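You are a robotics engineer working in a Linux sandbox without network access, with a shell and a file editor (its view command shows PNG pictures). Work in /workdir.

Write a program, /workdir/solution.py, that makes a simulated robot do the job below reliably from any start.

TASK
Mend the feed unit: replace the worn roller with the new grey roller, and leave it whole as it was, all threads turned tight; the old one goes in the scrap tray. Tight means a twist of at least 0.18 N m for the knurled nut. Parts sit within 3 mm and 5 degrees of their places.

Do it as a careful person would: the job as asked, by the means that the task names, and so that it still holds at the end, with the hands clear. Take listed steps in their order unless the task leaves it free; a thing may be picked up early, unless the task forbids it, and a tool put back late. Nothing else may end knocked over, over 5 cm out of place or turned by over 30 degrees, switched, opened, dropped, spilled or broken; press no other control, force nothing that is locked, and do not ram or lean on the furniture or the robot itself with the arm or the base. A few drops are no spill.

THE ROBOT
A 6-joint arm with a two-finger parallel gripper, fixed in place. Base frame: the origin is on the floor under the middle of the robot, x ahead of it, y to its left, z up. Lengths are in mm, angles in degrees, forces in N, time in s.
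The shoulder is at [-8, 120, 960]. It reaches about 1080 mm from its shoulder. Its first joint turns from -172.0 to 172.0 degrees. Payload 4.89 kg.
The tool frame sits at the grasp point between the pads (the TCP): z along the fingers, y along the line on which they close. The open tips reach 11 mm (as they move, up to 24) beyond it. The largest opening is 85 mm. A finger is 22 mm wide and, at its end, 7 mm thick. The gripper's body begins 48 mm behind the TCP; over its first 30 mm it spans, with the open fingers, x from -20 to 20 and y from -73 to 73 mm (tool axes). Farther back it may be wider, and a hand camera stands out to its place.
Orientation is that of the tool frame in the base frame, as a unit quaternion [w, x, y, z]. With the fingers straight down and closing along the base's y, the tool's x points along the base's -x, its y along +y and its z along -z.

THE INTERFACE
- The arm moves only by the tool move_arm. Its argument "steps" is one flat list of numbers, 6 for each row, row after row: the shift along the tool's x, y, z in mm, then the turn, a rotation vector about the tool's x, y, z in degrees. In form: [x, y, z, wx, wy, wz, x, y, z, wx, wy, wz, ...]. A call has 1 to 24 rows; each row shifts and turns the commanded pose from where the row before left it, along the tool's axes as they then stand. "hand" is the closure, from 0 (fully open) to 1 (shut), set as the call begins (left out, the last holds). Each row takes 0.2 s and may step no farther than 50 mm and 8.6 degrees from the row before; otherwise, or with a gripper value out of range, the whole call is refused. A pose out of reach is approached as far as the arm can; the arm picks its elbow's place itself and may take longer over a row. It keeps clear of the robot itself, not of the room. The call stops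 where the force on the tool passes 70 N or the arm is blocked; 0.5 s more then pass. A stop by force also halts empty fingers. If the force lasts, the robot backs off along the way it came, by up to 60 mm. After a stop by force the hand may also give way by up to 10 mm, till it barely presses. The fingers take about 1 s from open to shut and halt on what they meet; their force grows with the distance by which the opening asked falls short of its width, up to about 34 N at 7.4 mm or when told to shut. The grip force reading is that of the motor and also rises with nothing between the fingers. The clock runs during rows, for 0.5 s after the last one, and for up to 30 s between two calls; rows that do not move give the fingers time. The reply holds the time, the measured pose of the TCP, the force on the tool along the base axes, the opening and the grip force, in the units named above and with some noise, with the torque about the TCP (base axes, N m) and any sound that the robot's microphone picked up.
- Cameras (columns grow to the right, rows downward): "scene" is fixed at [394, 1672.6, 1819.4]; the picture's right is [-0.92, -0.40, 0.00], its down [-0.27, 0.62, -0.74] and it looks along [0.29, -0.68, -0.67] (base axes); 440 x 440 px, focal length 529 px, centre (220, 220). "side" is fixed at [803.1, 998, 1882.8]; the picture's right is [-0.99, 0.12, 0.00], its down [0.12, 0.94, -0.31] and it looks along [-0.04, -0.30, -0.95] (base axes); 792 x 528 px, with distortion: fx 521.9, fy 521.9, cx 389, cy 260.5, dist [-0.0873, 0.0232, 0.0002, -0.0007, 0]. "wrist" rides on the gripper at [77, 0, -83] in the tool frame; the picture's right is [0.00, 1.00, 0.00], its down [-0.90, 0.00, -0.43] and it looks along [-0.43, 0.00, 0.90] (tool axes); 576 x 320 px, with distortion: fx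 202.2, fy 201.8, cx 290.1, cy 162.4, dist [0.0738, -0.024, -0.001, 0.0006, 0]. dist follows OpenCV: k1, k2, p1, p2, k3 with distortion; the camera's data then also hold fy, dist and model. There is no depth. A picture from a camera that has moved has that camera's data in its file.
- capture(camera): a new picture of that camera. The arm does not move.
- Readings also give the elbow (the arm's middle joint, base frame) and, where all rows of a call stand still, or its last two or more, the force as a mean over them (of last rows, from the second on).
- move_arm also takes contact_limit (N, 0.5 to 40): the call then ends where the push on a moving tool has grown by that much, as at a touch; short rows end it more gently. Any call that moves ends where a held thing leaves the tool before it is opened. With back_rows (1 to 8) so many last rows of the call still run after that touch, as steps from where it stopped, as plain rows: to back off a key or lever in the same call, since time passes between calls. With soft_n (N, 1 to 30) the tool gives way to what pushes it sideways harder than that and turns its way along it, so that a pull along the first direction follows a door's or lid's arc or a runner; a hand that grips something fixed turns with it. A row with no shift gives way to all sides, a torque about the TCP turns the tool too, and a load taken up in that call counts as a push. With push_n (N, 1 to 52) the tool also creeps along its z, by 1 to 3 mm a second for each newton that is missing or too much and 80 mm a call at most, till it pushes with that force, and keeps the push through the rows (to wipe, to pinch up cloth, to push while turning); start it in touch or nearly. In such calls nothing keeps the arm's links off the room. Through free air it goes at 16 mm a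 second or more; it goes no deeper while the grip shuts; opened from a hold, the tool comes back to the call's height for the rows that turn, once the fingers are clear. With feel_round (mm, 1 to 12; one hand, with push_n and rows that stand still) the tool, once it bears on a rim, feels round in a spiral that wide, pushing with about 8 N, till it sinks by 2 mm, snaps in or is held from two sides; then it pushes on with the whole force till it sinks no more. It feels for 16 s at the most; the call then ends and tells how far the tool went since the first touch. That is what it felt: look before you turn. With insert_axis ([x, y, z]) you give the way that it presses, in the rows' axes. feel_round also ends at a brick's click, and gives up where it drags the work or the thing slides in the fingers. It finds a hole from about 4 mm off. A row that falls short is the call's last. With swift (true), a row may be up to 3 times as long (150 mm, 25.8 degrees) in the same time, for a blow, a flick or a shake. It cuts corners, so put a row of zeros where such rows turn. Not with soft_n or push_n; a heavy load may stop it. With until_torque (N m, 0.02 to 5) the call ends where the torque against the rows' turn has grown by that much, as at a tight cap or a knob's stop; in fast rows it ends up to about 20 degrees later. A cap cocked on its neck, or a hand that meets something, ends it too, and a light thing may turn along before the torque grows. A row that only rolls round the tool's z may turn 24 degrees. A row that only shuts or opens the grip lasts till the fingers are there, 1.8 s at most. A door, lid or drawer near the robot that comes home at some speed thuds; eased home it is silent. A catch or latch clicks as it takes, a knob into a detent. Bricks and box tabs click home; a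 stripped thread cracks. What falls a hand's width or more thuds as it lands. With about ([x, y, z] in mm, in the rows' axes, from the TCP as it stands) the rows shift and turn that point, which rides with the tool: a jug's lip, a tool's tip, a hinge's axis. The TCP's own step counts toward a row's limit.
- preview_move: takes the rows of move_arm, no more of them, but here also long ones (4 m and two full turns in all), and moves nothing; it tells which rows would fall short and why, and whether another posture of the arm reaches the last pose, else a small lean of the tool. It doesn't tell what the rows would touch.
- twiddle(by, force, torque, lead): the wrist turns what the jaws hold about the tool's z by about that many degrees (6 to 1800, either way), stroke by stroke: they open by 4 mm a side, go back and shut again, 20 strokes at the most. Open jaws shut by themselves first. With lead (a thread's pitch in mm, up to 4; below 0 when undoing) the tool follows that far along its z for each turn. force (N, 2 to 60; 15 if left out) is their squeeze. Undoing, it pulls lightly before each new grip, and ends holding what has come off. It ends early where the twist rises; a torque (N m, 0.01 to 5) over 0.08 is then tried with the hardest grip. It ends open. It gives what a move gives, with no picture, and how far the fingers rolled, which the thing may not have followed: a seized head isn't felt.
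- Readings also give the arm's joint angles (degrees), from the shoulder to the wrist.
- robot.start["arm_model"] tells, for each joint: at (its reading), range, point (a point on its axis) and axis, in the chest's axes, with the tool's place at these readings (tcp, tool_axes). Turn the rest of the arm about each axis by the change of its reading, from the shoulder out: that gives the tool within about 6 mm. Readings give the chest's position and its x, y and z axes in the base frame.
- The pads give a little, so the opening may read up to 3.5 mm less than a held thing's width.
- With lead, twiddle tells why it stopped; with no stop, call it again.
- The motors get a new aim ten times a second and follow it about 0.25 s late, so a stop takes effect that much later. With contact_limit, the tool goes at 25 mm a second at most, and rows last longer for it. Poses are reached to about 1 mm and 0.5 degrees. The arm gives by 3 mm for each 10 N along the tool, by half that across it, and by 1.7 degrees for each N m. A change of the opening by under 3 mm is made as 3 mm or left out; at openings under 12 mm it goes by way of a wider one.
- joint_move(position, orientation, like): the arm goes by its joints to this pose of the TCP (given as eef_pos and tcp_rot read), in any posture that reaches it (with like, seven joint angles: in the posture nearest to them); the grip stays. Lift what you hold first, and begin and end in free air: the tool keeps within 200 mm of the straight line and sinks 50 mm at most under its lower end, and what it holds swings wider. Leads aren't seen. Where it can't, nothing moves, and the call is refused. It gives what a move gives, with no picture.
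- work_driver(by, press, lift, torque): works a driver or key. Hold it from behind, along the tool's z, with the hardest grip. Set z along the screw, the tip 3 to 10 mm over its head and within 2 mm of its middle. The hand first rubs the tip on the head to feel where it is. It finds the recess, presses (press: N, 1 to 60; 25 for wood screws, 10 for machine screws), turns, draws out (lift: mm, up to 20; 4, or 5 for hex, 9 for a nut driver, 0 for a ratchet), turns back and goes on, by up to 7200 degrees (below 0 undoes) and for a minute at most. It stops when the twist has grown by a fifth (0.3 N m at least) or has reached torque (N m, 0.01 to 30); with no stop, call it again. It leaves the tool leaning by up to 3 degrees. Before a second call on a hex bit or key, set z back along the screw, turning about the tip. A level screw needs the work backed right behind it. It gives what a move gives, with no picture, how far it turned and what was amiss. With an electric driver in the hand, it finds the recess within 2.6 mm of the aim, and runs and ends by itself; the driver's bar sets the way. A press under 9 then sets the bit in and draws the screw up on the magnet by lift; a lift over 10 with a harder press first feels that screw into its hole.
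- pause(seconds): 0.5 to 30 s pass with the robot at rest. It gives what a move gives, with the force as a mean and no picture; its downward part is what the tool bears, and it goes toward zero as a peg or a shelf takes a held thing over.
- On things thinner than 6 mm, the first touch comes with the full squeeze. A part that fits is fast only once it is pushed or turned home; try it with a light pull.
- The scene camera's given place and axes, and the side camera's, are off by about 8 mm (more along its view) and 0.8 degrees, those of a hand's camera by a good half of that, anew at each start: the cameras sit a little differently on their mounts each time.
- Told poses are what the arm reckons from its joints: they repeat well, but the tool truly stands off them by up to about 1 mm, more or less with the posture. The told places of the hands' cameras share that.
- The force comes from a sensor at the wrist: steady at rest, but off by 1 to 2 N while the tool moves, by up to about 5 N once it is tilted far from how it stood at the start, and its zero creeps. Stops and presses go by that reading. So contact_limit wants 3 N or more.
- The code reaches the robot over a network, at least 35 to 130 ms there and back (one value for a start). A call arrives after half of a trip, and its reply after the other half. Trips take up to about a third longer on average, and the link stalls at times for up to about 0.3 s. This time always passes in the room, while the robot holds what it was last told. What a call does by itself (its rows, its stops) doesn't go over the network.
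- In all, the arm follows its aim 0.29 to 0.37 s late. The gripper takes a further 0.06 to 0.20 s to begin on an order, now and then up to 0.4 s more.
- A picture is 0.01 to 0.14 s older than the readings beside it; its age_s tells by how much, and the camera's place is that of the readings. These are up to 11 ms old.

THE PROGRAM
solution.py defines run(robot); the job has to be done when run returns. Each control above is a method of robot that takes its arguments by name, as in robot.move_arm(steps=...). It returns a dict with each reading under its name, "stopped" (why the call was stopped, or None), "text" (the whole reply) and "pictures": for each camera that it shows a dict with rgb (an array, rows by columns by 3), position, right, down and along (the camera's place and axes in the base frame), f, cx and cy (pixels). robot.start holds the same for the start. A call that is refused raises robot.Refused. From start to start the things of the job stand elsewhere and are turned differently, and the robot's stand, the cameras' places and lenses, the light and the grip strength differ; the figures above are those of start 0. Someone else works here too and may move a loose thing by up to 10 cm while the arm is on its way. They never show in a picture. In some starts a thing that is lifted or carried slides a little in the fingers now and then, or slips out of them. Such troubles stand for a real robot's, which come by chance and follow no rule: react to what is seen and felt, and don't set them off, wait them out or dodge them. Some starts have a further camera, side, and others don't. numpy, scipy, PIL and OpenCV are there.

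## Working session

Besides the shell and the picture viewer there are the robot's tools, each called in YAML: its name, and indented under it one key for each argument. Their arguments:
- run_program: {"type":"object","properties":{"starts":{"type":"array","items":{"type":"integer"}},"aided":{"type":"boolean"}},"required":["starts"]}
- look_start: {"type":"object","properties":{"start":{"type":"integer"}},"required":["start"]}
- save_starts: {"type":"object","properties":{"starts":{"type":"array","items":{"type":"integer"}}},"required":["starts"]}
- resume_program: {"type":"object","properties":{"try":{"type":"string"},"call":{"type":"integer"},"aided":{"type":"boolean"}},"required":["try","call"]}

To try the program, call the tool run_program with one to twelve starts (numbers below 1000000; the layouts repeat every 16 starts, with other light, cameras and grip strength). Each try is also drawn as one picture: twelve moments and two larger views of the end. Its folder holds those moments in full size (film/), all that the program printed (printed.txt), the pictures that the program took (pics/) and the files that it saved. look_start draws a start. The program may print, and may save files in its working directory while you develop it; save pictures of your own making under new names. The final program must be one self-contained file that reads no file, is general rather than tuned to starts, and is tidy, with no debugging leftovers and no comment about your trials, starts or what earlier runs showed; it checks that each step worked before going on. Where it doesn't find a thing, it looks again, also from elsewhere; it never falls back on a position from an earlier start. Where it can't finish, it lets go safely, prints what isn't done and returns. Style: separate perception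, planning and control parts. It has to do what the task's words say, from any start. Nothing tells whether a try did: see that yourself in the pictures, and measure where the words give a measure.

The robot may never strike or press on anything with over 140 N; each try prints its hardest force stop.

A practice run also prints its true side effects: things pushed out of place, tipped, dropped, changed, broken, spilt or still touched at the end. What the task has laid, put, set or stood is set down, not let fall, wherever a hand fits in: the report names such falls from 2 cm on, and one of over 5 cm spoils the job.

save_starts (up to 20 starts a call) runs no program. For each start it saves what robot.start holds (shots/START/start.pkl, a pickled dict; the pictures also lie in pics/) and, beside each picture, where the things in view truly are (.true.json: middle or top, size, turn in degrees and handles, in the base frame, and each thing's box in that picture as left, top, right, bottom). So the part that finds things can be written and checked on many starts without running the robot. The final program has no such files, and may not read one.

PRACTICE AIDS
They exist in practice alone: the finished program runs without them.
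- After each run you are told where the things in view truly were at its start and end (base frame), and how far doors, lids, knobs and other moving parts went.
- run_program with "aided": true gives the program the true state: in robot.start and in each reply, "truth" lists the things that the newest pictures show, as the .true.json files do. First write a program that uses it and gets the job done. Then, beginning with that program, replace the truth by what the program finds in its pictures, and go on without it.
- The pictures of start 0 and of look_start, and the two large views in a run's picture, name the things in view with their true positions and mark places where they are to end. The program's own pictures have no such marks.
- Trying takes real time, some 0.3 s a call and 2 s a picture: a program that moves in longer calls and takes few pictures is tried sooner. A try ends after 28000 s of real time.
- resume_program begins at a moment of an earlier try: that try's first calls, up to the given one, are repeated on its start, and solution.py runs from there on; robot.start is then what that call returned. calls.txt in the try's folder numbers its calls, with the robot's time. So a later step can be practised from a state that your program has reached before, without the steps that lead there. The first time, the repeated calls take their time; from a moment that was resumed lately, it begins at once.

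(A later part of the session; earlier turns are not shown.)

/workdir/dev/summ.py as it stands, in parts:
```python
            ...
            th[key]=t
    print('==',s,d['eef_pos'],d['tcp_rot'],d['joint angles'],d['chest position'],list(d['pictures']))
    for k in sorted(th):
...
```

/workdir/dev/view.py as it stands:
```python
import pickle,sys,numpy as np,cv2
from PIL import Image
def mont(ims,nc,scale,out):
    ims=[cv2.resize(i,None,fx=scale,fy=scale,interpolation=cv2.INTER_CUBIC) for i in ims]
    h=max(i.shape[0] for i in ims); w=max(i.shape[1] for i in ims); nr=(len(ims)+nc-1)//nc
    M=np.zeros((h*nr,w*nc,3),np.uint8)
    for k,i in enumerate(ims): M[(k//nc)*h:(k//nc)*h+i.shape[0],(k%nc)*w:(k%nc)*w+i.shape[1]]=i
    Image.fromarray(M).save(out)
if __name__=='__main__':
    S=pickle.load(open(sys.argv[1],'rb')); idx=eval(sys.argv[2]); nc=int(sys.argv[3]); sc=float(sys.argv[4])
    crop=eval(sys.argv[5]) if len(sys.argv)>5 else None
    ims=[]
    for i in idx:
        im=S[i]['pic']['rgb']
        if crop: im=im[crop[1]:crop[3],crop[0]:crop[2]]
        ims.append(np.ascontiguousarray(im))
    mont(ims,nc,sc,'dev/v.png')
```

```bash
mkdir -p /workdir/src; cd /workdir; cat > src/a_model.py <<'E'
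"""Replaces the worn roller of the feed unit with the new grey one.

The file has five parts: the geometry of the things, perception, planning, control and the job.
Lengths are in mm, angles in degrees, forces in N and torques in N m. A pose is a 4 x 4 matrix.
"""
from dataclasses import dataclass, field

import cv2
import numpy as np
from scipy import ndimage
from scipy.spatial import cKDTree
from scipy.spatial.transform import Rotation

# ======================================================================================
# Geometry
# ======================================================================================

UP = np.array([0.0, 0.0, 1.0])


def rotation(vector):
    return Rotation.from_rotvec(vector, degrees=True).as_matrix()


def rotation_vector(matrix):
    return Rotation.from_matrix(matrix).as_rotvec(degrees=True)


def frame(position=(0, 0, 0), axes=None):
    pose = np.eye(4)
    pose[:3, 3] = position
    if axes is not None:
        pose[:3, :3] = axes
    return pose


def upright(position, yaw=0.0):
    return frame(position, rotation(UP * yaw))


def transform(pose, points):
    return np.asarray(points, float) @ pose[:3, :3].T + pose[:3, 3]


def inverse(pose):
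    return frame(-pose[:3, :3].T @ pose[:3, 3], pose[:3, :3].T)


def shifted(pose, shift):
    return frame(pose[:3, 3] + shift, pose[:3, :3])


def unit_vector(vector):
    return vector / np.maximum(np.linalg.norm(vector, axis=-1, keepdims=True), 1e-9)


def heading(angle):
    return np.array([np.cos(np.radians(angle)), np.sin(np.radians(angle)), 0.0])


def bearing(vector):
    return float(np.degrees(np.arctan2(vector[1], vector[0])))


def wrap(angle, period=360.0):
    return (angle + period / 2) % period - period / 2


def yaw_of(pose):
    return bearing(pose[:3, 0])


def tilt_of(pose):
    """The angle between a pose's z axis and the vertical, either way up."""
    return float(np.degrees(np.arccos(min(1.0, abs(pose[2, 2])))))


def gap(a, b):
    """The level distance between two poses."""
    return float(np.linalg.norm(a[:2, 3] - b[:2, 3]))


def ring(radius, z, x=0.0, count=36):
    angles = np.linspace(0, 2 * np.pi, count, endpoint=False)
    return np.stack([x + radius * np.cos(angles), radius * np.sin(angles), np.full(count, z)], 1)


def rounded_rectangle(length, width, corner, z):
    angles = np.linspace(0, np.pi / 2, 5)
    points = []
    for quarter, (sx, sy) in enumerate([(1, 1), (-1, 1), (-1, -1), (1, -1)]):
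        for angle in angles + quarter * np.pi / 2:
            points.append([sx * (length / 2 - corner) + corner * np.cos(angle),
                           sy * (width / 2 - corner) + corner * np.sin(angle), z])
    return np.array(points)


@dataclass
class Solid:
    """A convex body: points that span it, and the rims and holes on its flat faces.

    A rim or hole is (closed line of points, +1 on the top face or -1 on the bottom face).
    """
    hull: np.ndarray
    rims: list = field(default_factory=list)
    holes: list = field(default_factory=list)
    weight: float = 1.0

    def moved(self, x=0.0, z=0.0):
        shift = np.array([x, 0.0, z])
        return Solid(self.hull + shift, [(line + shift, side) for line, side in self.rims],
                     [(line + shift, side) for line, side in self.holes], self.weight)


def turned(profile, bore=0.0, weight=1.0):
    """A body of revolution from (radius, z) pairs, the same at both ends."""
    hull = np.vstack([ring(r, side * z) for r, z in profile for side in (1, -1)])
    radius, top = max(profile, key=lambda pair: pair[1])
    return Solid(hull, [(ring(radius, side * top), side) for side in (1, -1)],
                 [(ring(bore, side * top), side) for side in (1, -1) if bore], weight)


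def slab(length, width, height, corner, holes=(), weight=1.0):
    faces = [(rounded_rectangle(length, width, corner, side * height / 2), side) for side in (1, -1)]
    bores = [(ring(r, side * height / 2, x), side) for x, r in holes for side in (1, -1)]
    return Solid(np.vstack([line for line, _ in faces]), faces, bores, weight)


@dataclass(frozen=True, eq=False)
class Kind:
    """A kind of loose part. Its frame is at its middle, with z along its bore."""
    name: str
    solid: Solid
    length: float
    width: float
    height: float
    colour: str
    seat: float       # height of its middle over the bench, in the assembled unit

    @property
    def round(self):
        return self.length == self.width


STUD_SPACING = 52.0
STUD_TOP = 102.0
SHAFT_TOP = 96.0
BASE_TOP = 22.0
THREAD_PITCH = 1.0
THREAD_LENGTH = 6.0

ROLLER_SOLID = turned([(16.0, 20.0), (17.3, 12.0), (18.0, 4.0)], bore=4.8)
NUT = Kind("knurled nut", turned([(12.0, 7.0), (13.0, 6.0)], bore=3.2), 26, 26, 14, "steel", 101.0)
PLATE = Kind("bridge plate", slab(130, 24, 9, 6, [(-STUD_SPACING, 4.0), (0, 4.0), (STUD_SPACING, 4.0)]),
             130, 24, 9, "dark", 89.5)
BUSH = Kind("brass bush", turned([(11.0, 6.0)], bore=4.3), 22, 22, 12, "brass", 78.0)
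WORN_ROLLER = Kind("worn roller", ROLLER_SOLID, 36, 36, 40, "brown", 52.0)
GREY_ROLLER = Kind("grey roller", ROLLER_SOLID, 36, 36, 40, "dark", 52.0)
TRAY = Kind("scrap tray", slab(130, 100, 28, 4), 130, 100, 28, "red", 0.0)
TRAY_FLOOR = 4.0

# The unit's frame lies on the bench under the shaft, with x toward a stud.
BARE_UNIT = [slab(144, 84, BASE_TOP, 1).moved(z=BASE_TOP / 2),
             turned([(21.0, 5.0)], weight=0.3).moved(z=27.0),
             turned([(4.0, 31.0)], weight=0.5).moved(z=SHAFT_TOP - 33.0)]
for stud in (-STUD_SPACING, STUD_SPACING):
    BARE_UNIT += [turned([(8.0, 31.5)]).moved(stud, 53.5), turned([(3.0, 8.5)]).moved(stud, STUD_TOP - 8.5)]
E
cat > src/b_view.py <<'E'


# ======================================================================================
# Perception
# ======================================================================================

def finger_reach(opening):
    """How far the fingertips stand beyond the TCP."""
    return float(np.interp(opening, [12, 25, 35, 42, 59, 85], [23.9, 23.6, 22.9, 22.1, 18.8, 10.7]))


class View:
    """A picture of the hand camera. `mount` is the shared correction of the camera's told pose."""

    def __init__(self, picture, tool, opening, mount):
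        axes = np.stack([picture["right"], picture["down"], picture["along"]], 1)
        self.told = frame(picture["position"], Rotation.from_matrix(axes).as_matrix())
        self.tool, self.opening, self.mount = tool, opening, mount
        self.focal = np.array([picture["f"], picture.get("fy", picture["f"])])
        self.centre = np.array([picture["cx"], picture["cy"]])
        self.dist = np.asarray(picture.get("dist", np.zeros(5)), float)
        self.image = cv2.GaussianBlur(np.asarray(picture["rgb"], np.float32), (0, 0), 0.6)
        self.free = self._free_of_fingers()

    def pose(self, mount=None):
        mount = self.mount if mount is None else mount
        return self.told @ frame(mount[:3], rotation(mount[3:]))

    def project(self, points, mount=None):
        local = transform(inverse(self.pose(mount)), points)
        depth = np.maximum(local[..., 2], 1e-3)
        x, y = local[..., 0] / depth, local[..., 1] / depth
        k1, k2, p1, p2, k3 = self.dist
        r2 = np.minimum(x * x + y * y, 3.5)
        gain = 1 + r2 * (k1 + r2 * (k2 + r2 * k3))
        xy = np.clip(x * y, -3.5, 3.5)
        u = x * gain + 2 * p1 * xy + p2 * (r2 + 2 * np.minimum(x * x, 3.5))
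        v = y * gain + 2 * p2 * xy + p1 * (r2 + 2 * np.minimum(y * y, 3.5))
        return np.clip(np.stack([u, v], -1) * self.focal + self.centre, -1e4, 1e4)

    def sample(self, pixels, image=None):
        """The picture's values at an array (rows, columns, 2) of pixel positions."""
        pixels = np.asarray(pixels, np.float32)
        return cv2.remap(self.image if image is None else image, pixels[..., 0], pixels[..., 1],
                         cv2.INTER_LINEAR, borderMode=cv2.BORDER_CONSTANT)

    def shows(self, pixels):
        height, width = self.free.shape
        u, v = np.rint(pixels[..., 0]).astype(int), np.rint(pixels[..., 1]).astype(int)
        return self.free[np.clip(v, 0, height - 1), np.clip(u, 0, width - 1)] > 0

    def hide(self, points):
        """Leaves out what the hull of these points covers."""
        hull = cv2.convexHull(np.rint(self.project(points)).astype(np.int32))
        cv2.fillConvexPoly(self.free, hull, 0)
        cv2.polylines(self.free, [hull], True, 0, 5)

    def _free_of_fingers(self):
        self.free = np.zeros(self.image.shape[:2], np.uint8)
        self.free[2:-2, 2:-2] = 1
        half, tip = self.opening / 2, finger_reach(self.opening)
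        pad = [(x, y, z) for x in (-11.5, 11.5) for y in (half, half + 8) for z in (tip, tip - 38)]
        back = [(x, y, z) for x in (-14, 14) for y, z in
                ((half + 6, tip - 8), (half + 15, tip - 20), (half + 3, tip - 50), (half + 24, tip - 50))]
        link = [(x, y, z) for x in (-20, 20) for y, z in
                ((half + 4, tip - 44), (half + 26, tip - 42), (74, -48), (74, -80), (8, -75))]
        for piece in (pad, back, link):
            for side in (1, -1):
                self.hide(transform(self.tool, np.array(piece) * [1, side, 1]))
        self.hide(transform(self.tool, [(x, y, z) for x in (-22, 22) for y in (-40, 40) for z in (-50, -80)]))
        return self.free


@dataclass
class Edges:
    """Points on a model's edges as one view shows them, with the outward normals in the picture."""
    points: np.ndarray
    normals: np.ndarray
    weights: np.ndarray
    is_hole: np.ndarray


def spread_along(line, pixels, spacing):
    """Evenly spaced points on a closed convex line: in space, in the picture, and their normals."""
    line, pixels = np.vstack([line, line[:1]]), np.vstack([pixels, pixels[:1]])
    steps = np.diff(pixels, axis=0)
    run = np.concatenate([[0], np.cumsum(np.linalg.norm(steps, axis=1) + 1e-9)])
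    count = int(np.clip(run[-1] / spacing, 8, 160))
    at = (np.arange(count) + 0.5) * run[-1] / count
    piece = np.searchsorted(run, at) - 1
    share = ((at - run[piece]) / (run[piece + 1] - run[piece]))[:, None]
    return line[piece] + share * (line[piece + 1] - line[piece]), unit_vector(line[piece + 1] - line[piece])


def visible_edges(view, solids, pose, spacing=2.5):
    """The outlines, rims and holes of the solids that the view can see at this pose."""
    eye = transform(inverse(pose), view.pose()[:3, 3])
    outlines, found = [], []
    for index, solid in enumerate(solids):
        pixels = view.project(transform(pose, solid.hull))
        order = cv2.convexHull(pixels.astype(np.float32), returnPoints=False)[:, 0]
        outlines.append(pixels[order])
        if solid.weight == 0:
            continue
        lines = [(solid.hull[order], solid.weight, "outline")]
        for group, weight, sort in ((solid.rims, 0.5, "rim"), (solid.holes, 2.0, "hole")):
            lines += [(line, solid.weight * weight, sort) for line, side in group if side * (eye[2] - line[0, 2]) > 5]
        for line, weight, sort in lines:
            pixels = view.project(transform(pose, line))
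            points, tangents = spread_along(line, pixels, spacing / 2 if sort == "hole" else spacing)
            at = view.project(transform(pose, points))
            along = unit_vector(view.project(transform(pose, points + 0.1 * tangents)) - at)
            normals = along[:, ::-1] * [1, -1]
            normals *= np.sign(np.sum(normals * (at - pixels.mean(0))))
            keep = view.shows(at)
            if sort == "rim":
                keep &= depth_inside(outlines[index], at) > 2.5
            found.append((index, points[keep], at[keep], normals[keep], weight, sort == "hole"))
    heights = [transform(pose, solid.hull)[:, 2].max() for solid in solids]
    edges = []
    for index, points, at, normals, weight, is_hole in found:
        keep = np.ones(len(points), bool)
        level = transform(pose, points)[:, 2]
        for other, outline in enumerate(outlines):
            if other != index and len(points):
                keep &= (level > heights[other] - 0.6) | (depth_inside(outline, at) < -1.0)
        count = int(keep.sum())
        edges.append((points[keep], normals[keep], np.full(count, weight), np.full(count, is_hole)))
    return Edges(*(np.concatenate(column) for column in zip(*edges)))


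def depth_inside(polygon, pixels):
    """How deep the pixels lie inside a convex polygon; below zero outside."""
    normals = unit_vector(np.roll(polygon, -1, 0) - polygon)[:, ::-1] * [1, -1]
    offsets = np.sum(normals * polygon, 1)
    sign = np.sign(np.sum(offsets - normals @ polygon.mean(0)))
    return np.min(sign * (offsets - pixels @ normals.T), axis=1)


def nearest_edge(view, pixels, edges, reach):
    """Searches along each normal for the picture's edge: its offset in pixels and its clarity, 0 to 1."""
    offsets = np.arange(-reach - 1, reach + 1.01, 0.5)
    profile = view.sample(pixels[:, None] + offsets[None, :, None] * edges.normals[:, None])
    slope = (profile[:, 2:] - profile[:, :-2]) / (0.5 * (profile[:, 2:] + profile[:, :-2]) + 200) * 300
    strength = np.sqrt(np.mean(slope ** 2, -1))
    strength[edges.is_hole] *= slope[edges.is_hole].mean(-1) > 0
    peaks = (strength[:, 1:-1] >= strength[:, :-2]) & (strength[:, 1:-1] > strength[:, 2:])
    rating = peaks * np.sqrt(strength[:, 1:-1]) * np.exp(-0.5 * (offsets[2:-2] / reach) ** 2)
    best = np.argmax(rating, 1) + 1
    rows = np.arange(len(pixels))
    before, peak, after = (strength[rows, best + step] for step in (-1, 0, 1))
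    fine = 0.25 * (before - after) / np.minimum(before - 2 * peak + after, -1e-6)
    clarity = (rating[rows, best - 1] > 0) * peak ** 2 / (peak ** 2 + 6.0 ** 2)
    return offsets[best + 1] + np.clip(fine, -0.25, 0.25), clarity


def nudged(pose, change):
    """The pose shifted by change[:3] and turned about its own middle by change[3:], in base axes."""
    return frame(pose[:3, 3] + change[:3], rotation(change[3:]) @ pose[:3, :3])


FLAT = (20, 20, 0, 0, 0, 20)       # how far a pose may give: x, y, z and the three turns
ROUND = (20, 20, 0, 0, 0, 0)
ANYHOW = (20, 20, 10, 30, 30, 30)
MOUNT_PLAY = (5, 5, 5, 0.5, 0.5, 0.5)


def fit_edges(views, solids, pose, play=FLAT, reaches=(6, 4, 2.5, 1.5, 1.5), calibrate=False):
    """Moves the pose, and with `calibrate` the camera's mount, until the edges lie on the pictures' edges."""
    mount = views[0].mount
    play = np.concatenate([play, MOUNT_PLAY if calibrate else np.zeros(6)])
    free = np.flatnonzero(play)
    total = np.concatenate([np.zeros(6), mount])
    for reach in reaches:
        rows, errors, weights = [], [], []
        for view in views:
            edges = visible_edges(view, solids, pose)
            if len(edges.points) < 5:
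                continue
            at = view.project(transform(pose, edges.points))
            offset, clarity = nearest_edge(view, at, edges, reach)
            columns = []
            for index in free:
                change = np.eye(12)[index] * 0.01
                moved = view.project(transform(nudged(pose, change[:6]), edges.points), mount + change[6:])
                columns.append(np.sum((moved - at) * edges.normals, 1) / 0.01)
            rows.append(np.stack(columns, 1))
            errors.append(offset)
            weights.append(clarity * edges.weights)
        if not rows:
            break
        rows, errors, weights = np.vstack(rows), np.concatenate(errors), np.concatenate(weights)
        step, prior = np.zeros(len(free)), 1 / play[free] ** 2
        for _ in range(6):
            robust = weights / (1 + ((errors - rows @ step) / (0.3 * reach)) ** 2)
            step = np.linalg.solve(rows.T @ (rows * robust[:, None]) + np.diag(prior),
                                   rows.T @ (robust * errors) - prior * total[free])
        change = np.zeros(12)
        change[free] = step
        total += change
        pose = nudged(pose, change[:6])
        mount += change[6:]
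    return pose


def edge_support(views, solids, pose):
    """The share of the visible edges that the pictures confirm, and the number of edge points."""
    confirmed = seen = count = 0.0
    for view in views:
        edges = visible_edges(view, solids, pose)
        if len(edges.points) >= 5:
            offset, clarity = nearest_edge(view, view.project(transform(pose, edges.points)), edges, 2.0)
            confirmed += np.sum(edges.weights * clarity * np.exp(-0.5 * (offset / 0.8) ** 2))
            seen += edges.weights.sum()
            count += len(edges.points)
    return confirmed / max(seen, 1e-9), count
E
cat > dev/t.py <<'E'
import pickle,sys,glob,time,numpy as np,cv2
np.set_printoptions(suppress=True,precision=2,linewidth=170)
sys.path.insert(0,'/workdir/dev')
from view import mont
for f in sorted(glob.glob('/workdir/src/[a-z]_*.py')): exec(compile(open(f).read(),f,'exec'))
def tool_of(r):
    q=r['tcp_rot']; return frame(r['eef_pos'],Rotation.from_quat([q[1],q[2],q[3],q[0]]).as_matrix())
def load(run,mount=None):
    S=pickle.load(open(f'/workdir/runs/{run}/shots.pkl','rb')); mount=np.zeros(6) if mount is None else mount; V=[]
    for s in S:
        if s['pic']['rgb'].shape[0]!=320: V.append(None); continue
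        if 'reading' in s: v=View(s['pic'],tool_of(s['reading']),s['reading']['opening'],mount)
        else:
            p=s['pic']; cam=frame(p['position'],np.stack([p['right'],p['down'],p['along']],1))
            v=View(p,cam@inverse(frame([78.1,0,-83.8],np.array([[0,1,0],[-.903,0,-.43],[-.43,0,.903]]).T)),36,mount)
        v.tag=s['tag']; v.rgb=s['pic']['rgb']; t=s.get('truth'); v.truth=(t['things'] if isinstance(t,dict) else t); V.append(v)
    return V
def truth(V,name):
    for v in V:
        if v is not None and v.truth:
            for x in v.truth:
                if x['name']==name and 'centre' in x: return x
def overlay(v,items,sc=4,half=110,c=None):
    if c is None: c=v.project(transform(items[0][1],np.vstack([s.hull for s in items[0][0]]).mean(0)))
    M=np.array([[sc,0,sc*(half-c[0])],[0,sc,sc*(half-c[1])]])
    im=cv2.warpAffine((v.rgb*(0.6+0.4*v.free[...,None])).astype(np.uint8),M,(int(2*half*sc),)*2,flags=cv2.INTER_CUBIC)
    for solids,pose in items:
        e=visible_edges(v,solids,pose); at=v.project(transform(pose,e.points))
        for p,h in zip(at,e.is_hole):
            q=(p-c+half)*sc; cv2.circle(im,(int(q[0]*16),int(q[1]*16)),14,(0,255,0) if h else (255,0,0),-1,cv2.LINE_AA,4)
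    return im
E
cat > dev/t1.py <<'E'
exec(open('/workdir/dev/t.py').read())
FULL=BARE_UNIT+[WORN_ROLLER.solid.moved(z=52),BUSH.solid.moved(z=78),PLATE.solid.moved(z=89.5),NUT.solid.moved(-52,101),NUT.solid.moved(52,101)]
for run in sorted(glob.glob('/workdir/runs/009*')):
    V=load(run.split('/')[-1]); u=truth(V,'feed unit'); P=upright(np.array(u['centre'])*[1,1,0]+[0,0,780],u['yaw']); t0=time.time()
    far=[v for v in V if v and v.tag in('stereo','cal')]; near=[v for v in V if v and v.tag in('cal','close')]
    P=fit_edges(far,FULL,P,(20,20,0,0,0,20),(8,6,4,2.5,1.5),True); m1=V[0].mount.copy()
    P=fit_edges(far[:1]+near,FULL,P,(20,20,0,0,0,20),(4,2.5,1.5,1.5),True)
    print(run[-2:],m1,V[0].mount,P[:3,3]-u['centre'],round(yaw_of(P)-u['yaw'],2),round(time.time()-t0,1))
    print('   ',[(np.round(fit_edges([v],FULL,P,reaches=(2,1.5))[:2,3]-P[:2,3],2).tolist(),round(edge_support([v],FULL,P)[0],2)) for v in near])
    if run.endswith('21'): mont([overlay(v,[(FULL,P)]) for v in near[-2:]],2,1,'/workdir/dev/v.png')
E
python3 dev/t1.py
```

```text
16 [-2.19  1.   -5.64 -0.08 -0.05 -0.18] [-3.03  0.56 -4.36 -0.12  0.05  0.04] [ -0.34   1.15 -51.  ] -0.53 1.5
    [([-0.39, 0.39], np.float64(0.56)), ([-0.03, -0.01], np.float64(0.59)), ([-0.39, 0.11], np.float64(0.48)), ([0.09, 0.03], np.float64(0.45)), ([0.02, -0.11], np.float64(0.57))]
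17 [ 2.67  1.45  3.9  -0.1  -0.11  0.52] [ 0.59  1.12  4.32 -0.11  0.29  0.23] [  2.01   0.1  -51.  ] 0.03 1.4
    [([-0.56, 0.06], np.float64(0.59)), ([0.04, -0.1], np.float64(0.52)), ([-0.31, -0.02], np.float64(0.58)), ([0.12, 0.15], np.float64(0.47)), ([0.13, -0.13], np.float64(0.57))]
19 [-1.65  1.23  4.12  0.21  0.41  0.25] [-2.13  0.32  4.11  0.07  0.51  0.23] [ -1.03   0.66 -51.  ] 0.28 1.4
    [([-0.02, 0.55], np.float64(0.59)), ([0.01, 0.16], np.float64(0.64)), ([-0.03, 0.49], np.float64(0.53)), ([0.16, -0.26], np.float64(0.61)), ([-0.11, -0.14], np.float64(0.58))]
20 [ 2.24  1.74  3.98  0.08 -0.19  0.23] [ 0.9  -0.2   4.9  -0.2   0.1  -0.09] [  0.14  -1.56 -51.  ] 0.51 1.5
    [([-0.27, 0.41], np.float64(0.64)), ([0.1, 0.07], np.float64(0.65)), ([-0.1, 0.03], np.float64(0.65)), ([0.28, -0.15], np.float64(0.59)), ([-0.09, -0.06], np.float64(0.68))]
21 [-4.63  1.5  -3.64 -0.05 -0.24  0.49] [-5.81  1.27 -4.03 -0.12  0.01  0.37] [  0.39  -0.9  -51.  ] -0.07 1.4
    [([0.44, 0.09], np.float64(0.65)), ([-0.04, 0.01], np.float64(0.63)), ([0.5, 0.37], np.float64(0.65)), ([-0.04, -0.11], np.float64(0.68)), ([-0.15, -0.02], np.float64(0.62))]
22 [-1.92  0.1  -3.64 -0.02  0.16  0.07] [-1.47 -0.9  -3.79 -0.17  0.09  0.01] [  0.77   0.46 -51.  ] -0.14 1.5
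    [([-0.27, 0.76], np.float64(0.51)), ([0.2, -0.23], np.float64(0.59)), ([0.14, 0.13], np.float64(0.58)), ([0.2, -0.41], np.float64(0.53)), ([-0.35, -0.05], np.float64(0.58))]
```

View /workdir/dev/v.png

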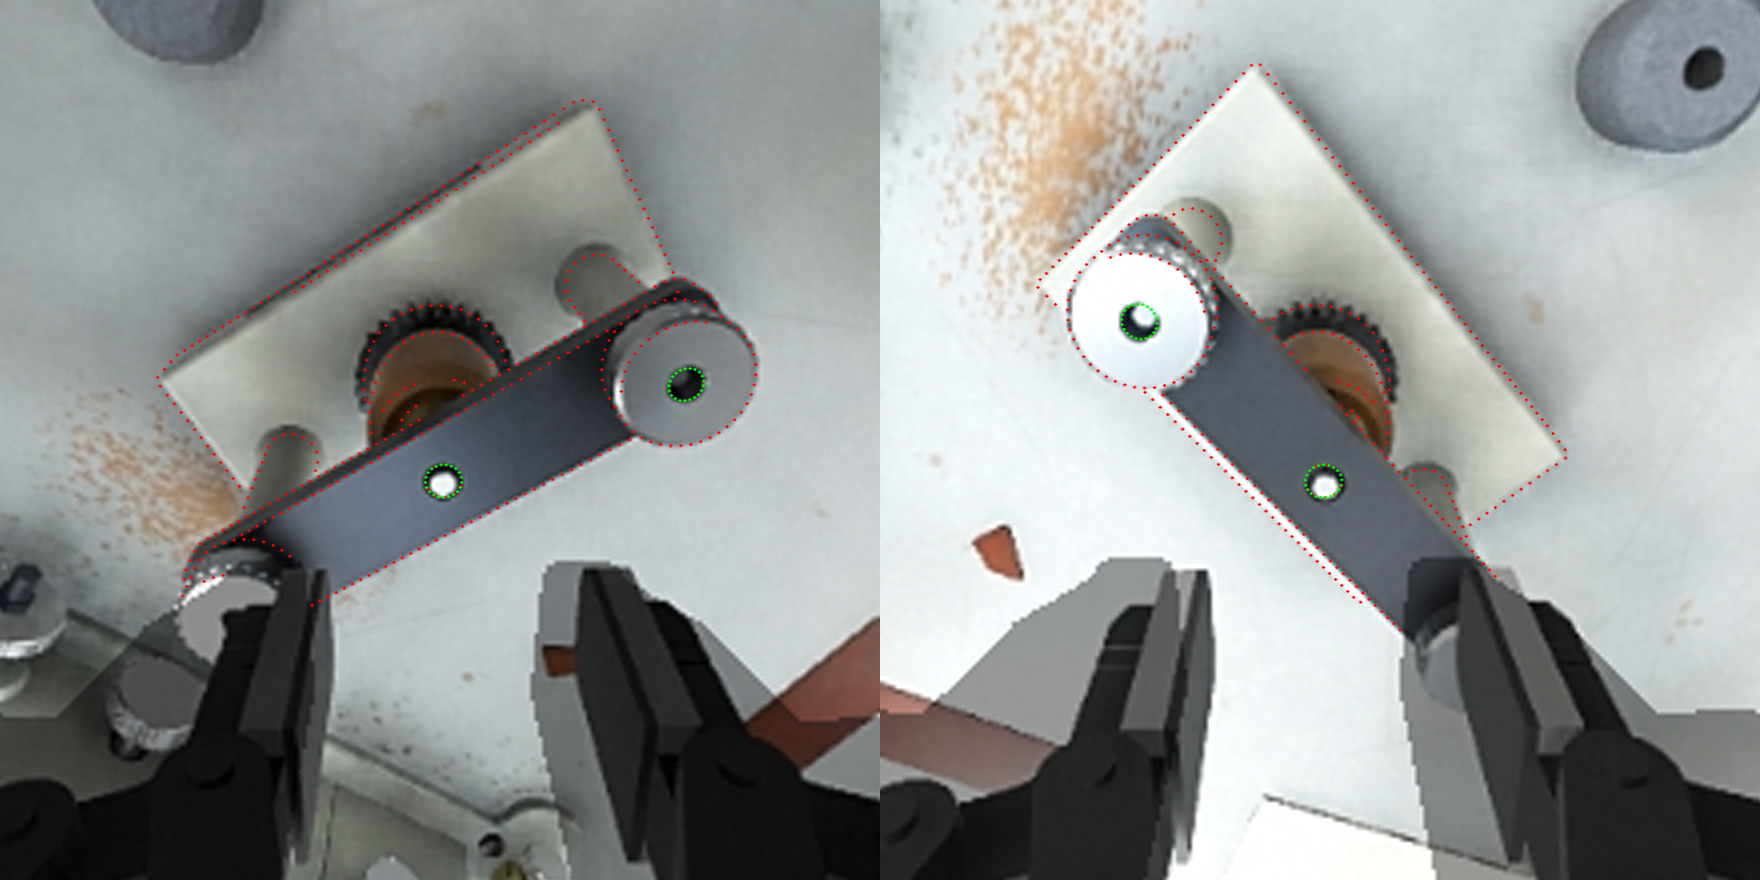

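```bash
cd /workdir; cat > dev/t2.py <<'E'
exec(open('/workdir/dev/t.py').read())
FULL=BARE_UNIT+[WORN_ROLLER.solid.moved(z=52),BUSH.solid.moved(z=78),PLATE.solid.moved(z=89.5),NUT.solid.moved(-52,101),NUT.solid.moved(52,101)]
# mean rectified appearance, per level
def rect(v,P,z,ext=(85,55),res=0.2):
    x,y=np.meshgrid(np.arange(-ext[0],ext[0],res),np.arange(-ext[1],ext[1],res))
    return v.sample(v.project(transform(P,np.stack([x,y,np.full_like(x,z)],-1))),v.rgb)
ims=[]
for run in ('009_start21','009_start20'):
    V=load(run); u=truth(V,'feed unit'); P=upright(np.array(u['centre'])*[1,1,0]+[0,0,780],u['yaw'])
    far=[v for v in V if v and v.tag in('stereo','cal')]; near=[v for v in V if v and v.tag in('cal','close')]
    P=fit_edges(far,FULL,P,FLAT,(8,6,4,2.5,1.5),True); P=fit_edges(far[:1]+near,FULL,P,FLAT,(4,2.5,1.5,1.5),True)
    for v in near[-2:]:
        im=rect(v,P,22)
        for x in (-72,72,-52,52,-61,-43,43,61): cv2.line(im,(int((x+85)*5),0),(int((x+85)*5),550),(255,0,0),1) if abs(x)!=52 else None
        for y in (-42,42,-9,9): cv2.line(im,(0,int((y+55)*5)),(850,int((y+55)*5)),(255,0,0),1)
        ims.append(im)
m=np.array([-3.03,0.56,-4.36,-0.12,0.05,0.04])
V=load('007_start0',m); P=upright([580.8,523.3,780],-49.2); P=fit_edges([V[9]],BARE_UNIT,P); print(P[:3,3],yaw_of(P))
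for z in (22,85):
    im=rect(V[9],P,z)
    for x in (-72,72,-61,-43,43,61): cv2.line(im,(int((x+85)*5),0),(int((x+85)*5),550),(255,0,0),1)
    for y in (-42,42,-9,9): cv2.line(im,(0,int((y+55)*5)),(850,int((y+55)*5)),(255,0,0),1)
    ims.append(im)
mont(ims,2,1,'/workdir/dev/v.png')
E
python3 dev/t2.py
```

```text
[579.03 527.85 780.  ] -49.42890005356854
```

View /workdir/dev/v.png

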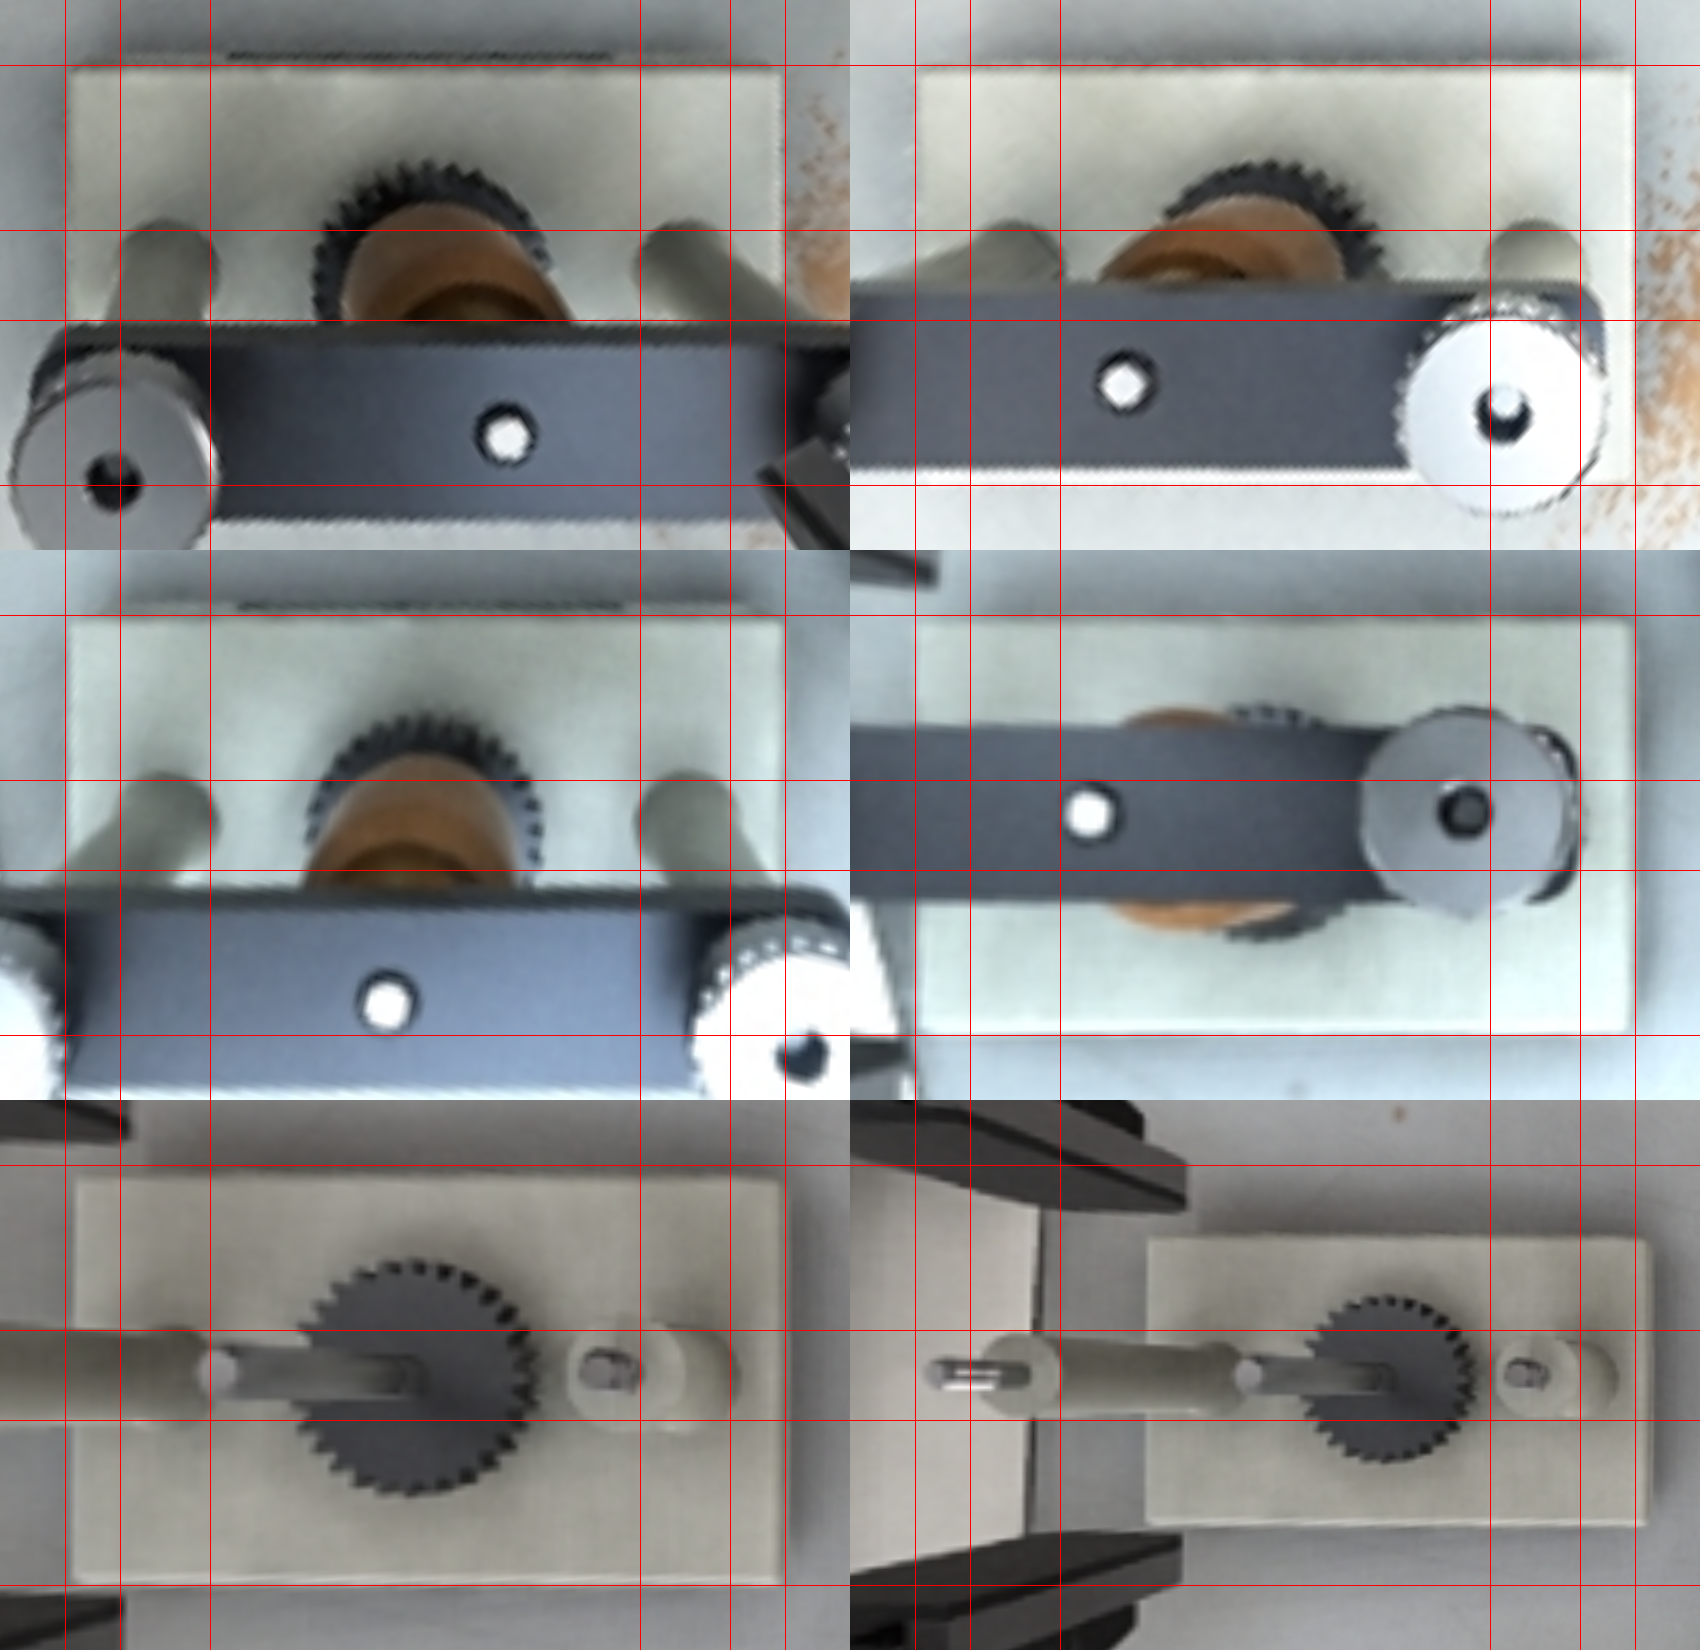

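```bash
cd /workdir; python3 - <<'E'
import re
s=open('src/a_model.py').read()
s=s[:s.index("# The unit's frame")]+'''# The unit's frame lies on the bench under the shaft, with x toward a stud.
BARE_UNIT = [slab(143, 83, BASE_TOP, 1).moved(z=BASE_TOP / 2),
             turned([(21.5, 5.0)], weight=0.3).moved(z=27.0),
             turned([(4.0, 31.0)], weight=0.5).moved(z=SHAFT_TOP - 33.0)]
for stud in (-STUD_SPACING, STUD_SPACING):
    BARE_UNIT += [Solid(np.vstack([ring(10.0, BASE_TOP, stud), ring(8.5, BASE_TOP + 6, stud)]), weight=0.5),
                  turned([(8.0, 29.0)]).moved(stud, 56.0), turned([(3.0, 8.5)]).moved(stud, STUD_TOP - 8.5)]
'''
open('src/a_model.py','w').write(s)
E
cat >> dev/t.py <<'E'
import copy
def residuals(views,solids,pose,acc,names=None):
    for v in views:
        for i,s in enumerate(solids):
            for sort in ('outline','rim','hole'):
                def only(rims,holes):
                    L=[Solid(t.hull,[],[],0) for t in solids]; L[i]=Solid(s.hull,s.rims if rims else [],s.holes if holes else [],1); return visible_edges(v,L,pose)
                e=only(sort=='rim',sort=='hole'); k={'outline':e.weights==1,'rim':e.weights==0.5,'hole':e.weights==2}[sort]
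                if k.sum()<3: continue
                e=Edges(e.points[k],e.normals[k],e.weights[k],e.is_hole[k]); W=transform(pose,e.points)
                o,c=nearest_edge(v,v.project(W),e,2.0); d=transform(inverse(v.pose()),W)[:,2]/202
                acc.setdefault((names[i] if names else i,sort),[]).append(np.stack([o*d,c],1))
def show(acc):
    for k,L in acc.items():
        a=np.vstack(L); o=np.argsort(a[:,0]); cw=np.cumsum(a[o,1])/a[:,1].sum(); q=[a[o,0][np.searchsorted(cw,p)] for p in (.25,.5,.75)]
        print(k,len(a),'clar %.2f'%a[:,1].mean(),np.round(q,2))
E
cat > dev/t1.py <<'E'
exec(open('/workdir/dev/t.py').read())
FULL=BARE_UNIT+[WORN_ROLLER.solid.moved(z=52),BUSH.solid.moved(z=78),PLATE.solid.moved(z=89.5),NUT.solid.moved(-52,101),NUT.solid.moved(52,101)]
names=['base','gear','shaft']+['foot','pillar','stud']*2+['roller','bush','plate','nut','nut']; acc={}
for run in sorted(glob.glob('/workdir/runs/009*')):
    V=load(run.split('/')[-1]); u=truth(V,'feed unit'); P=upright(np.array(u['centre'])*[1,1,0]+[0,0,780],u['yaw']); t0=time.time()
    far=[v for v in V if v and v.tag in('stereo','cal')]; near=[v for v in V if v and v.tag in('cal','close')]
    P=fit_edges(far,FULL,P,(20,20,0,0,0,20),(8,6,4,2.5,1.5),True); m1=V[0].mount.copy()
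    for v in V: v and v._free_of_fingers()
    P=fit_edges(far[:1]+near,FULL,P,(20,20,0,0,0,20),(4,2.5,1.5,1.5),True)
    print(run[-2:],m1,V[0].mount,P[:3,3]-u['centre'],round(yaw_of(P)-u['yaw'],2),round(time.time()-t0,1))
    residuals(near[-2:],FULL,P,acc,names)
    h=[v for v in V if v and v.tag=='hover'][0]; g=truth([h],'grey roller'); G=fit_edges([h],[ROLLER_SOLID],upright(g['centre']),ROUND); print('   roller',G[:3,3]-g['centre'],edge_support([h],[ROLLER_SOLID],G)); residuals([h],[ROLLER_SOLID],G,acc,['grey'])
show(acc)
E
python3 dev/t1.py
```

```text
16 [-2.27  1.63 -4.97  0.05 -0.04 -0.18] [-3.18  0.82 -3.32 -0.05  0.09  0.03] [ -0.32   1.31 -51.  ] -0.54 1.6
   roller [-0.27  0.73  0.  ] (np.float64(0.548125699217585), 107.0)
17 [ 2.55  0.92  4.73 -0.16 -0.11  0.58] [ 0.5   1.11  5.36 -0.1   0.31  0.23] [  1.93   0.14 -51.  ] -0.03 1.6
   roller [ 1.69 -0.43  0.  ] (np.float64(0.4984269592999328), 113.0)
19 [-2.04  0.93  5.01  0.19  0.48  0.28] [-2.21  0.41  5.29  0.12  0.54  0.21] [ -1.03   0.83 -51.  ] 0.3 1.6
   roller [-1.03 -0.42  0.  ] (np.float64(0.5565503135990181), 114.0)
20 [ 1.97  1.43  4.82  0.05 -0.15  0.28] [ 0.68 -0.1   5.31 -0.18  0.16 -0.04] [  0.13  -1.45 -51.  ] 0.5 1.6
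   roller [ 0.38 -1.42  0.  ] (np.float64(0.5817760660872646), 113.0)
21 [-4.88  1.01 -3.12 -0.13 -0.19  0.5 ] [-5.64  0.86 -3.36 -0.2  -0.04  0.55] [  0.52  -0.97 -51.  ] -0.22 1.6
   roller [ 0.82 -1.41  0.  ] (np.float64(0.6703788068818518), 108.0)
22 [-2.17 -0.56 -3.02 -0.12  0.2   0.05] [-1.51 -0.99 -2.96 -0.18  0.09 -0.  ] [  0.72   0.55 -51.  ] -0.16 1.6
   roller [ 0.5  -2.21  0.  ] (np.float64(0.078610876695114), 99.0)
('base', 'outline') 1288 clar 0.79 [-0.82 -0.16  0.11]
('gear', 'outline') 245 clar 0.93 [0.27 0.7  1.15]
('shaft', 'outline') 69 clar 0.98 [-0.97 -0.61 -0.26]
('foot', 'outline') 209 clar 0.76 [0.42 0.76 1.06]
('pillar', 'outline') 99 clar 0.83 [-0.66 -0.07  0.37]
('roller', 'outline') 231 clar 0.87 [0.45 0.86 1.15]
('roller', 'rim') 68 clar 0.33 [-1.96 -1.52 -0.03]
('bush', 'outline') 26 clar 0.42 [-0.45 -0.15 -0.  ]
('plate', 'outline') 1064 clar 0.86 [-0.31 -0.07  0.09]
('plate', 'rim') 270 clar 0.67 [-0.13  0.06  0.2 ]
('plate', 'hole') 260 clar 0.60 [0.37 0.63 0.99]
('nut', 'outline') 833 clar 0.80 [-0.67  0.04  0.48]
('nut', 'rim') 217 clar 0.85 [-0.25  0.05  0.51]
('nut', 'hole') 357 clar 0.95 [-0.35 -0.04  0.16]
('grey', 'outline') 375 clar 0.78 [-0.09  0.16  0.45]
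('grey', 'rim') 108 clar 0.08 [-1.18 -0.18  0.4 ]
('grey', 'hole') 171 clar 0.80 [-1.1  -0.7  -0.26]
('base', 'rim') 134 clar 0.91 [-0.7   0.13  0.96]
```

```bash
cd /workdir; python3 - <<'E'
s=open('src/a_model.py').read()
s=s.replace("bore=4.8","bore=4.3").replace("(0, 4.0)","(0, 4.5)").replace("ring(10.0, BASE_TOP, stud)","ring(10.6, BASE_TOP, stud)").replace("[(21.5, 5.0)]","[(22.0, 5.0)]")
open('src/a_model.py','w').write(s)
s=open('src/b_view.py').read()
s=s.replace('''    def sample(self''','''    def rays(self, pixels):
        """The directions, in the base frame, along which these pixels look."""
        matrix = np.array([[self.focal[0], 0, self.centre[0]], [0, self.focal[1], self.centre[1]], [0, 0, 1]])
        flat = cv2.undistortPoints(np.asarray(pixels, float).reshape(-1, 1, 2), matrix, self.dist)[:, 0]
        return (np.column_stack([flat, np.ones(len(flat))]) @ self.pose()[:3, :3].T).reshape(*pixels.shape[:-1], 3)

    def sample(self''')
open('src/b_view.py','w').write(s)
E
cat > src/d_room.py <<'E'


def stereo_points(reference, others, lowest, highest):
    """Points on whatever has texture, found by sweeping a level plane through views from near one another."""
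    eye = reference.pose()[:3, 3]
    rows, columns = reference.free.shape
    coarse = np.stack(np.meshgrid(np.arange(0, columns + 8, 8), np.arange(0, rows + 8, 8)), -1)
    fine = np.stack(np.meshgrid(np.arange(columns), np.arange(rows)), -1).astype(np.float32)
    rays = reference.rays(coarse)
    rays /= np.maximum(-rays[..., 2:], 0.2)
    drops = 1 / np.linspace(1 / (eye[2] - lowest), 1 / (eye[2] - highest), 80)

    def enlarge(field):
        return cv2.remap(field.astype(np.float32), fine[..., 0] / 8, fine[..., 1] / 8, cv2.INTER_LINEAR)

    def mean(image):
        return cv2.blur(image, (7, 7))

    grey = reference.image.mean(2)
    level = mean(grey)
    spread = np.maximum(mean(grey * grey) - level ** 2, 0) + 1
    greys = [np.dstack([view.image.mean(2), view.free.astype(np.float32)]) for view in others]
    match = np.zeros((len(drops), rows, columns), np.float32)
    for index, drop in enumerate(drops):
        scores = []
        for view, image in zip(others, greys):
            seen, free = cv2.split(view.sample(enlarge(view.project(eye + rays * drop)), image))
            seen_level = mean(seen)
            seen_spread = np.maximum(mean(seen * seen) - seen_level ** 2, 0) + 1
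            score = (mean(seen * grey) - seen_level * level) / (0.5 * (spread + seen_spread))
            scores.append(np.where(mean(free) > 0.99, score, 0))
        match[index] = np.sort(scores, 0)[-3:].mean(0)
    best = match.argmax(0)
    rival = np.where(np.abs(np.arange(len(drops))[:, None, None] - best) > 3, match, 0).max(0)
    sure = (match.max(0) > 0.75) & (match.max(0) > rival + 0.15) & (best > 0) & (best < len(drops) - 1)
    sure &= cv2.erode(reference.free, np.ones((7, 7), np.uint8)) > 0
    sure &= np.hypot(cv2.Sobel(grey, cv2.CV_32F, 1, 0), cv2.Sobel(grey, cv2.CV_32F, 0, 1)) > 25
    return (eye + enlarge(rays) * drops[best][..., None])[sure]
E
cat > dev/t3.py <<'E'
exec(open('/workdir/dev/t.py').read())
FULL=BARE_UNIT+[WORN_ROLLER.solid.moved(z=52),BUSH.solid.moved(z=78),PLATE.solid.moved(z=89.5),NUT.solid.moved(-52,101),NUT.solid.moved(52,101)]
ims=[]
def topview(pts,c,half=450,res=1.5):
    n=int(2*half/res); im=np.full((n,n,3),40,np.uint8); pts=pts[np.argsort(pts[:,2])]
    col=cv2.applyColorMap(np.clip((pts[:,2]-770)/300*255,0,255).astype(np.uint8),cv2.COLORMAP_TURBO)[:,0,::-1]
    for p,k in zip(pts,col): cv2.circle(im,(int(n/2-(p[1]-c[1])/res),int(n/2-(p[0]-c[0])/res)),1,tuple(int(x) for x in k),-1)
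    cv2.circle(im,(n//2,n//2),int(100/res),(255,255,255),1); return im
for run in sorted(glob.glob('/workdir/runs/009*')):
    V=load(run.split('/')[-1]); u=truth(V,'feed unit'); P=upright(np.array(u['centre'])*[1,1,0]+[0,0,780],u['yaw'])
    far=[v for v in V if v and v.tag in('stereo','cal')]
    P=fit_edges(far,FULL,P,(20,20,0,0,0,20),(8,6,4,2.5,1.5),True)
    for v in V: v and v._free_of_fingers()
    t0=time.time(); S=V[1:7]
    pts=stereo_points(S[0],S[1:5],750,1090); print(len(pts),time.time()-t0)
    ims.append(topview(pts,P[:3,3]))
mont(ims,3,1,'/workdir/dev/v.png')
E
python3 dev/t3.py
```

```text
20868 2.2072205543518066
21838 2.0110678672790527
24332 2.048198699951172
29479 2.052112340927124
21675 2.0581929683685303
25779 1.988858938217163
```

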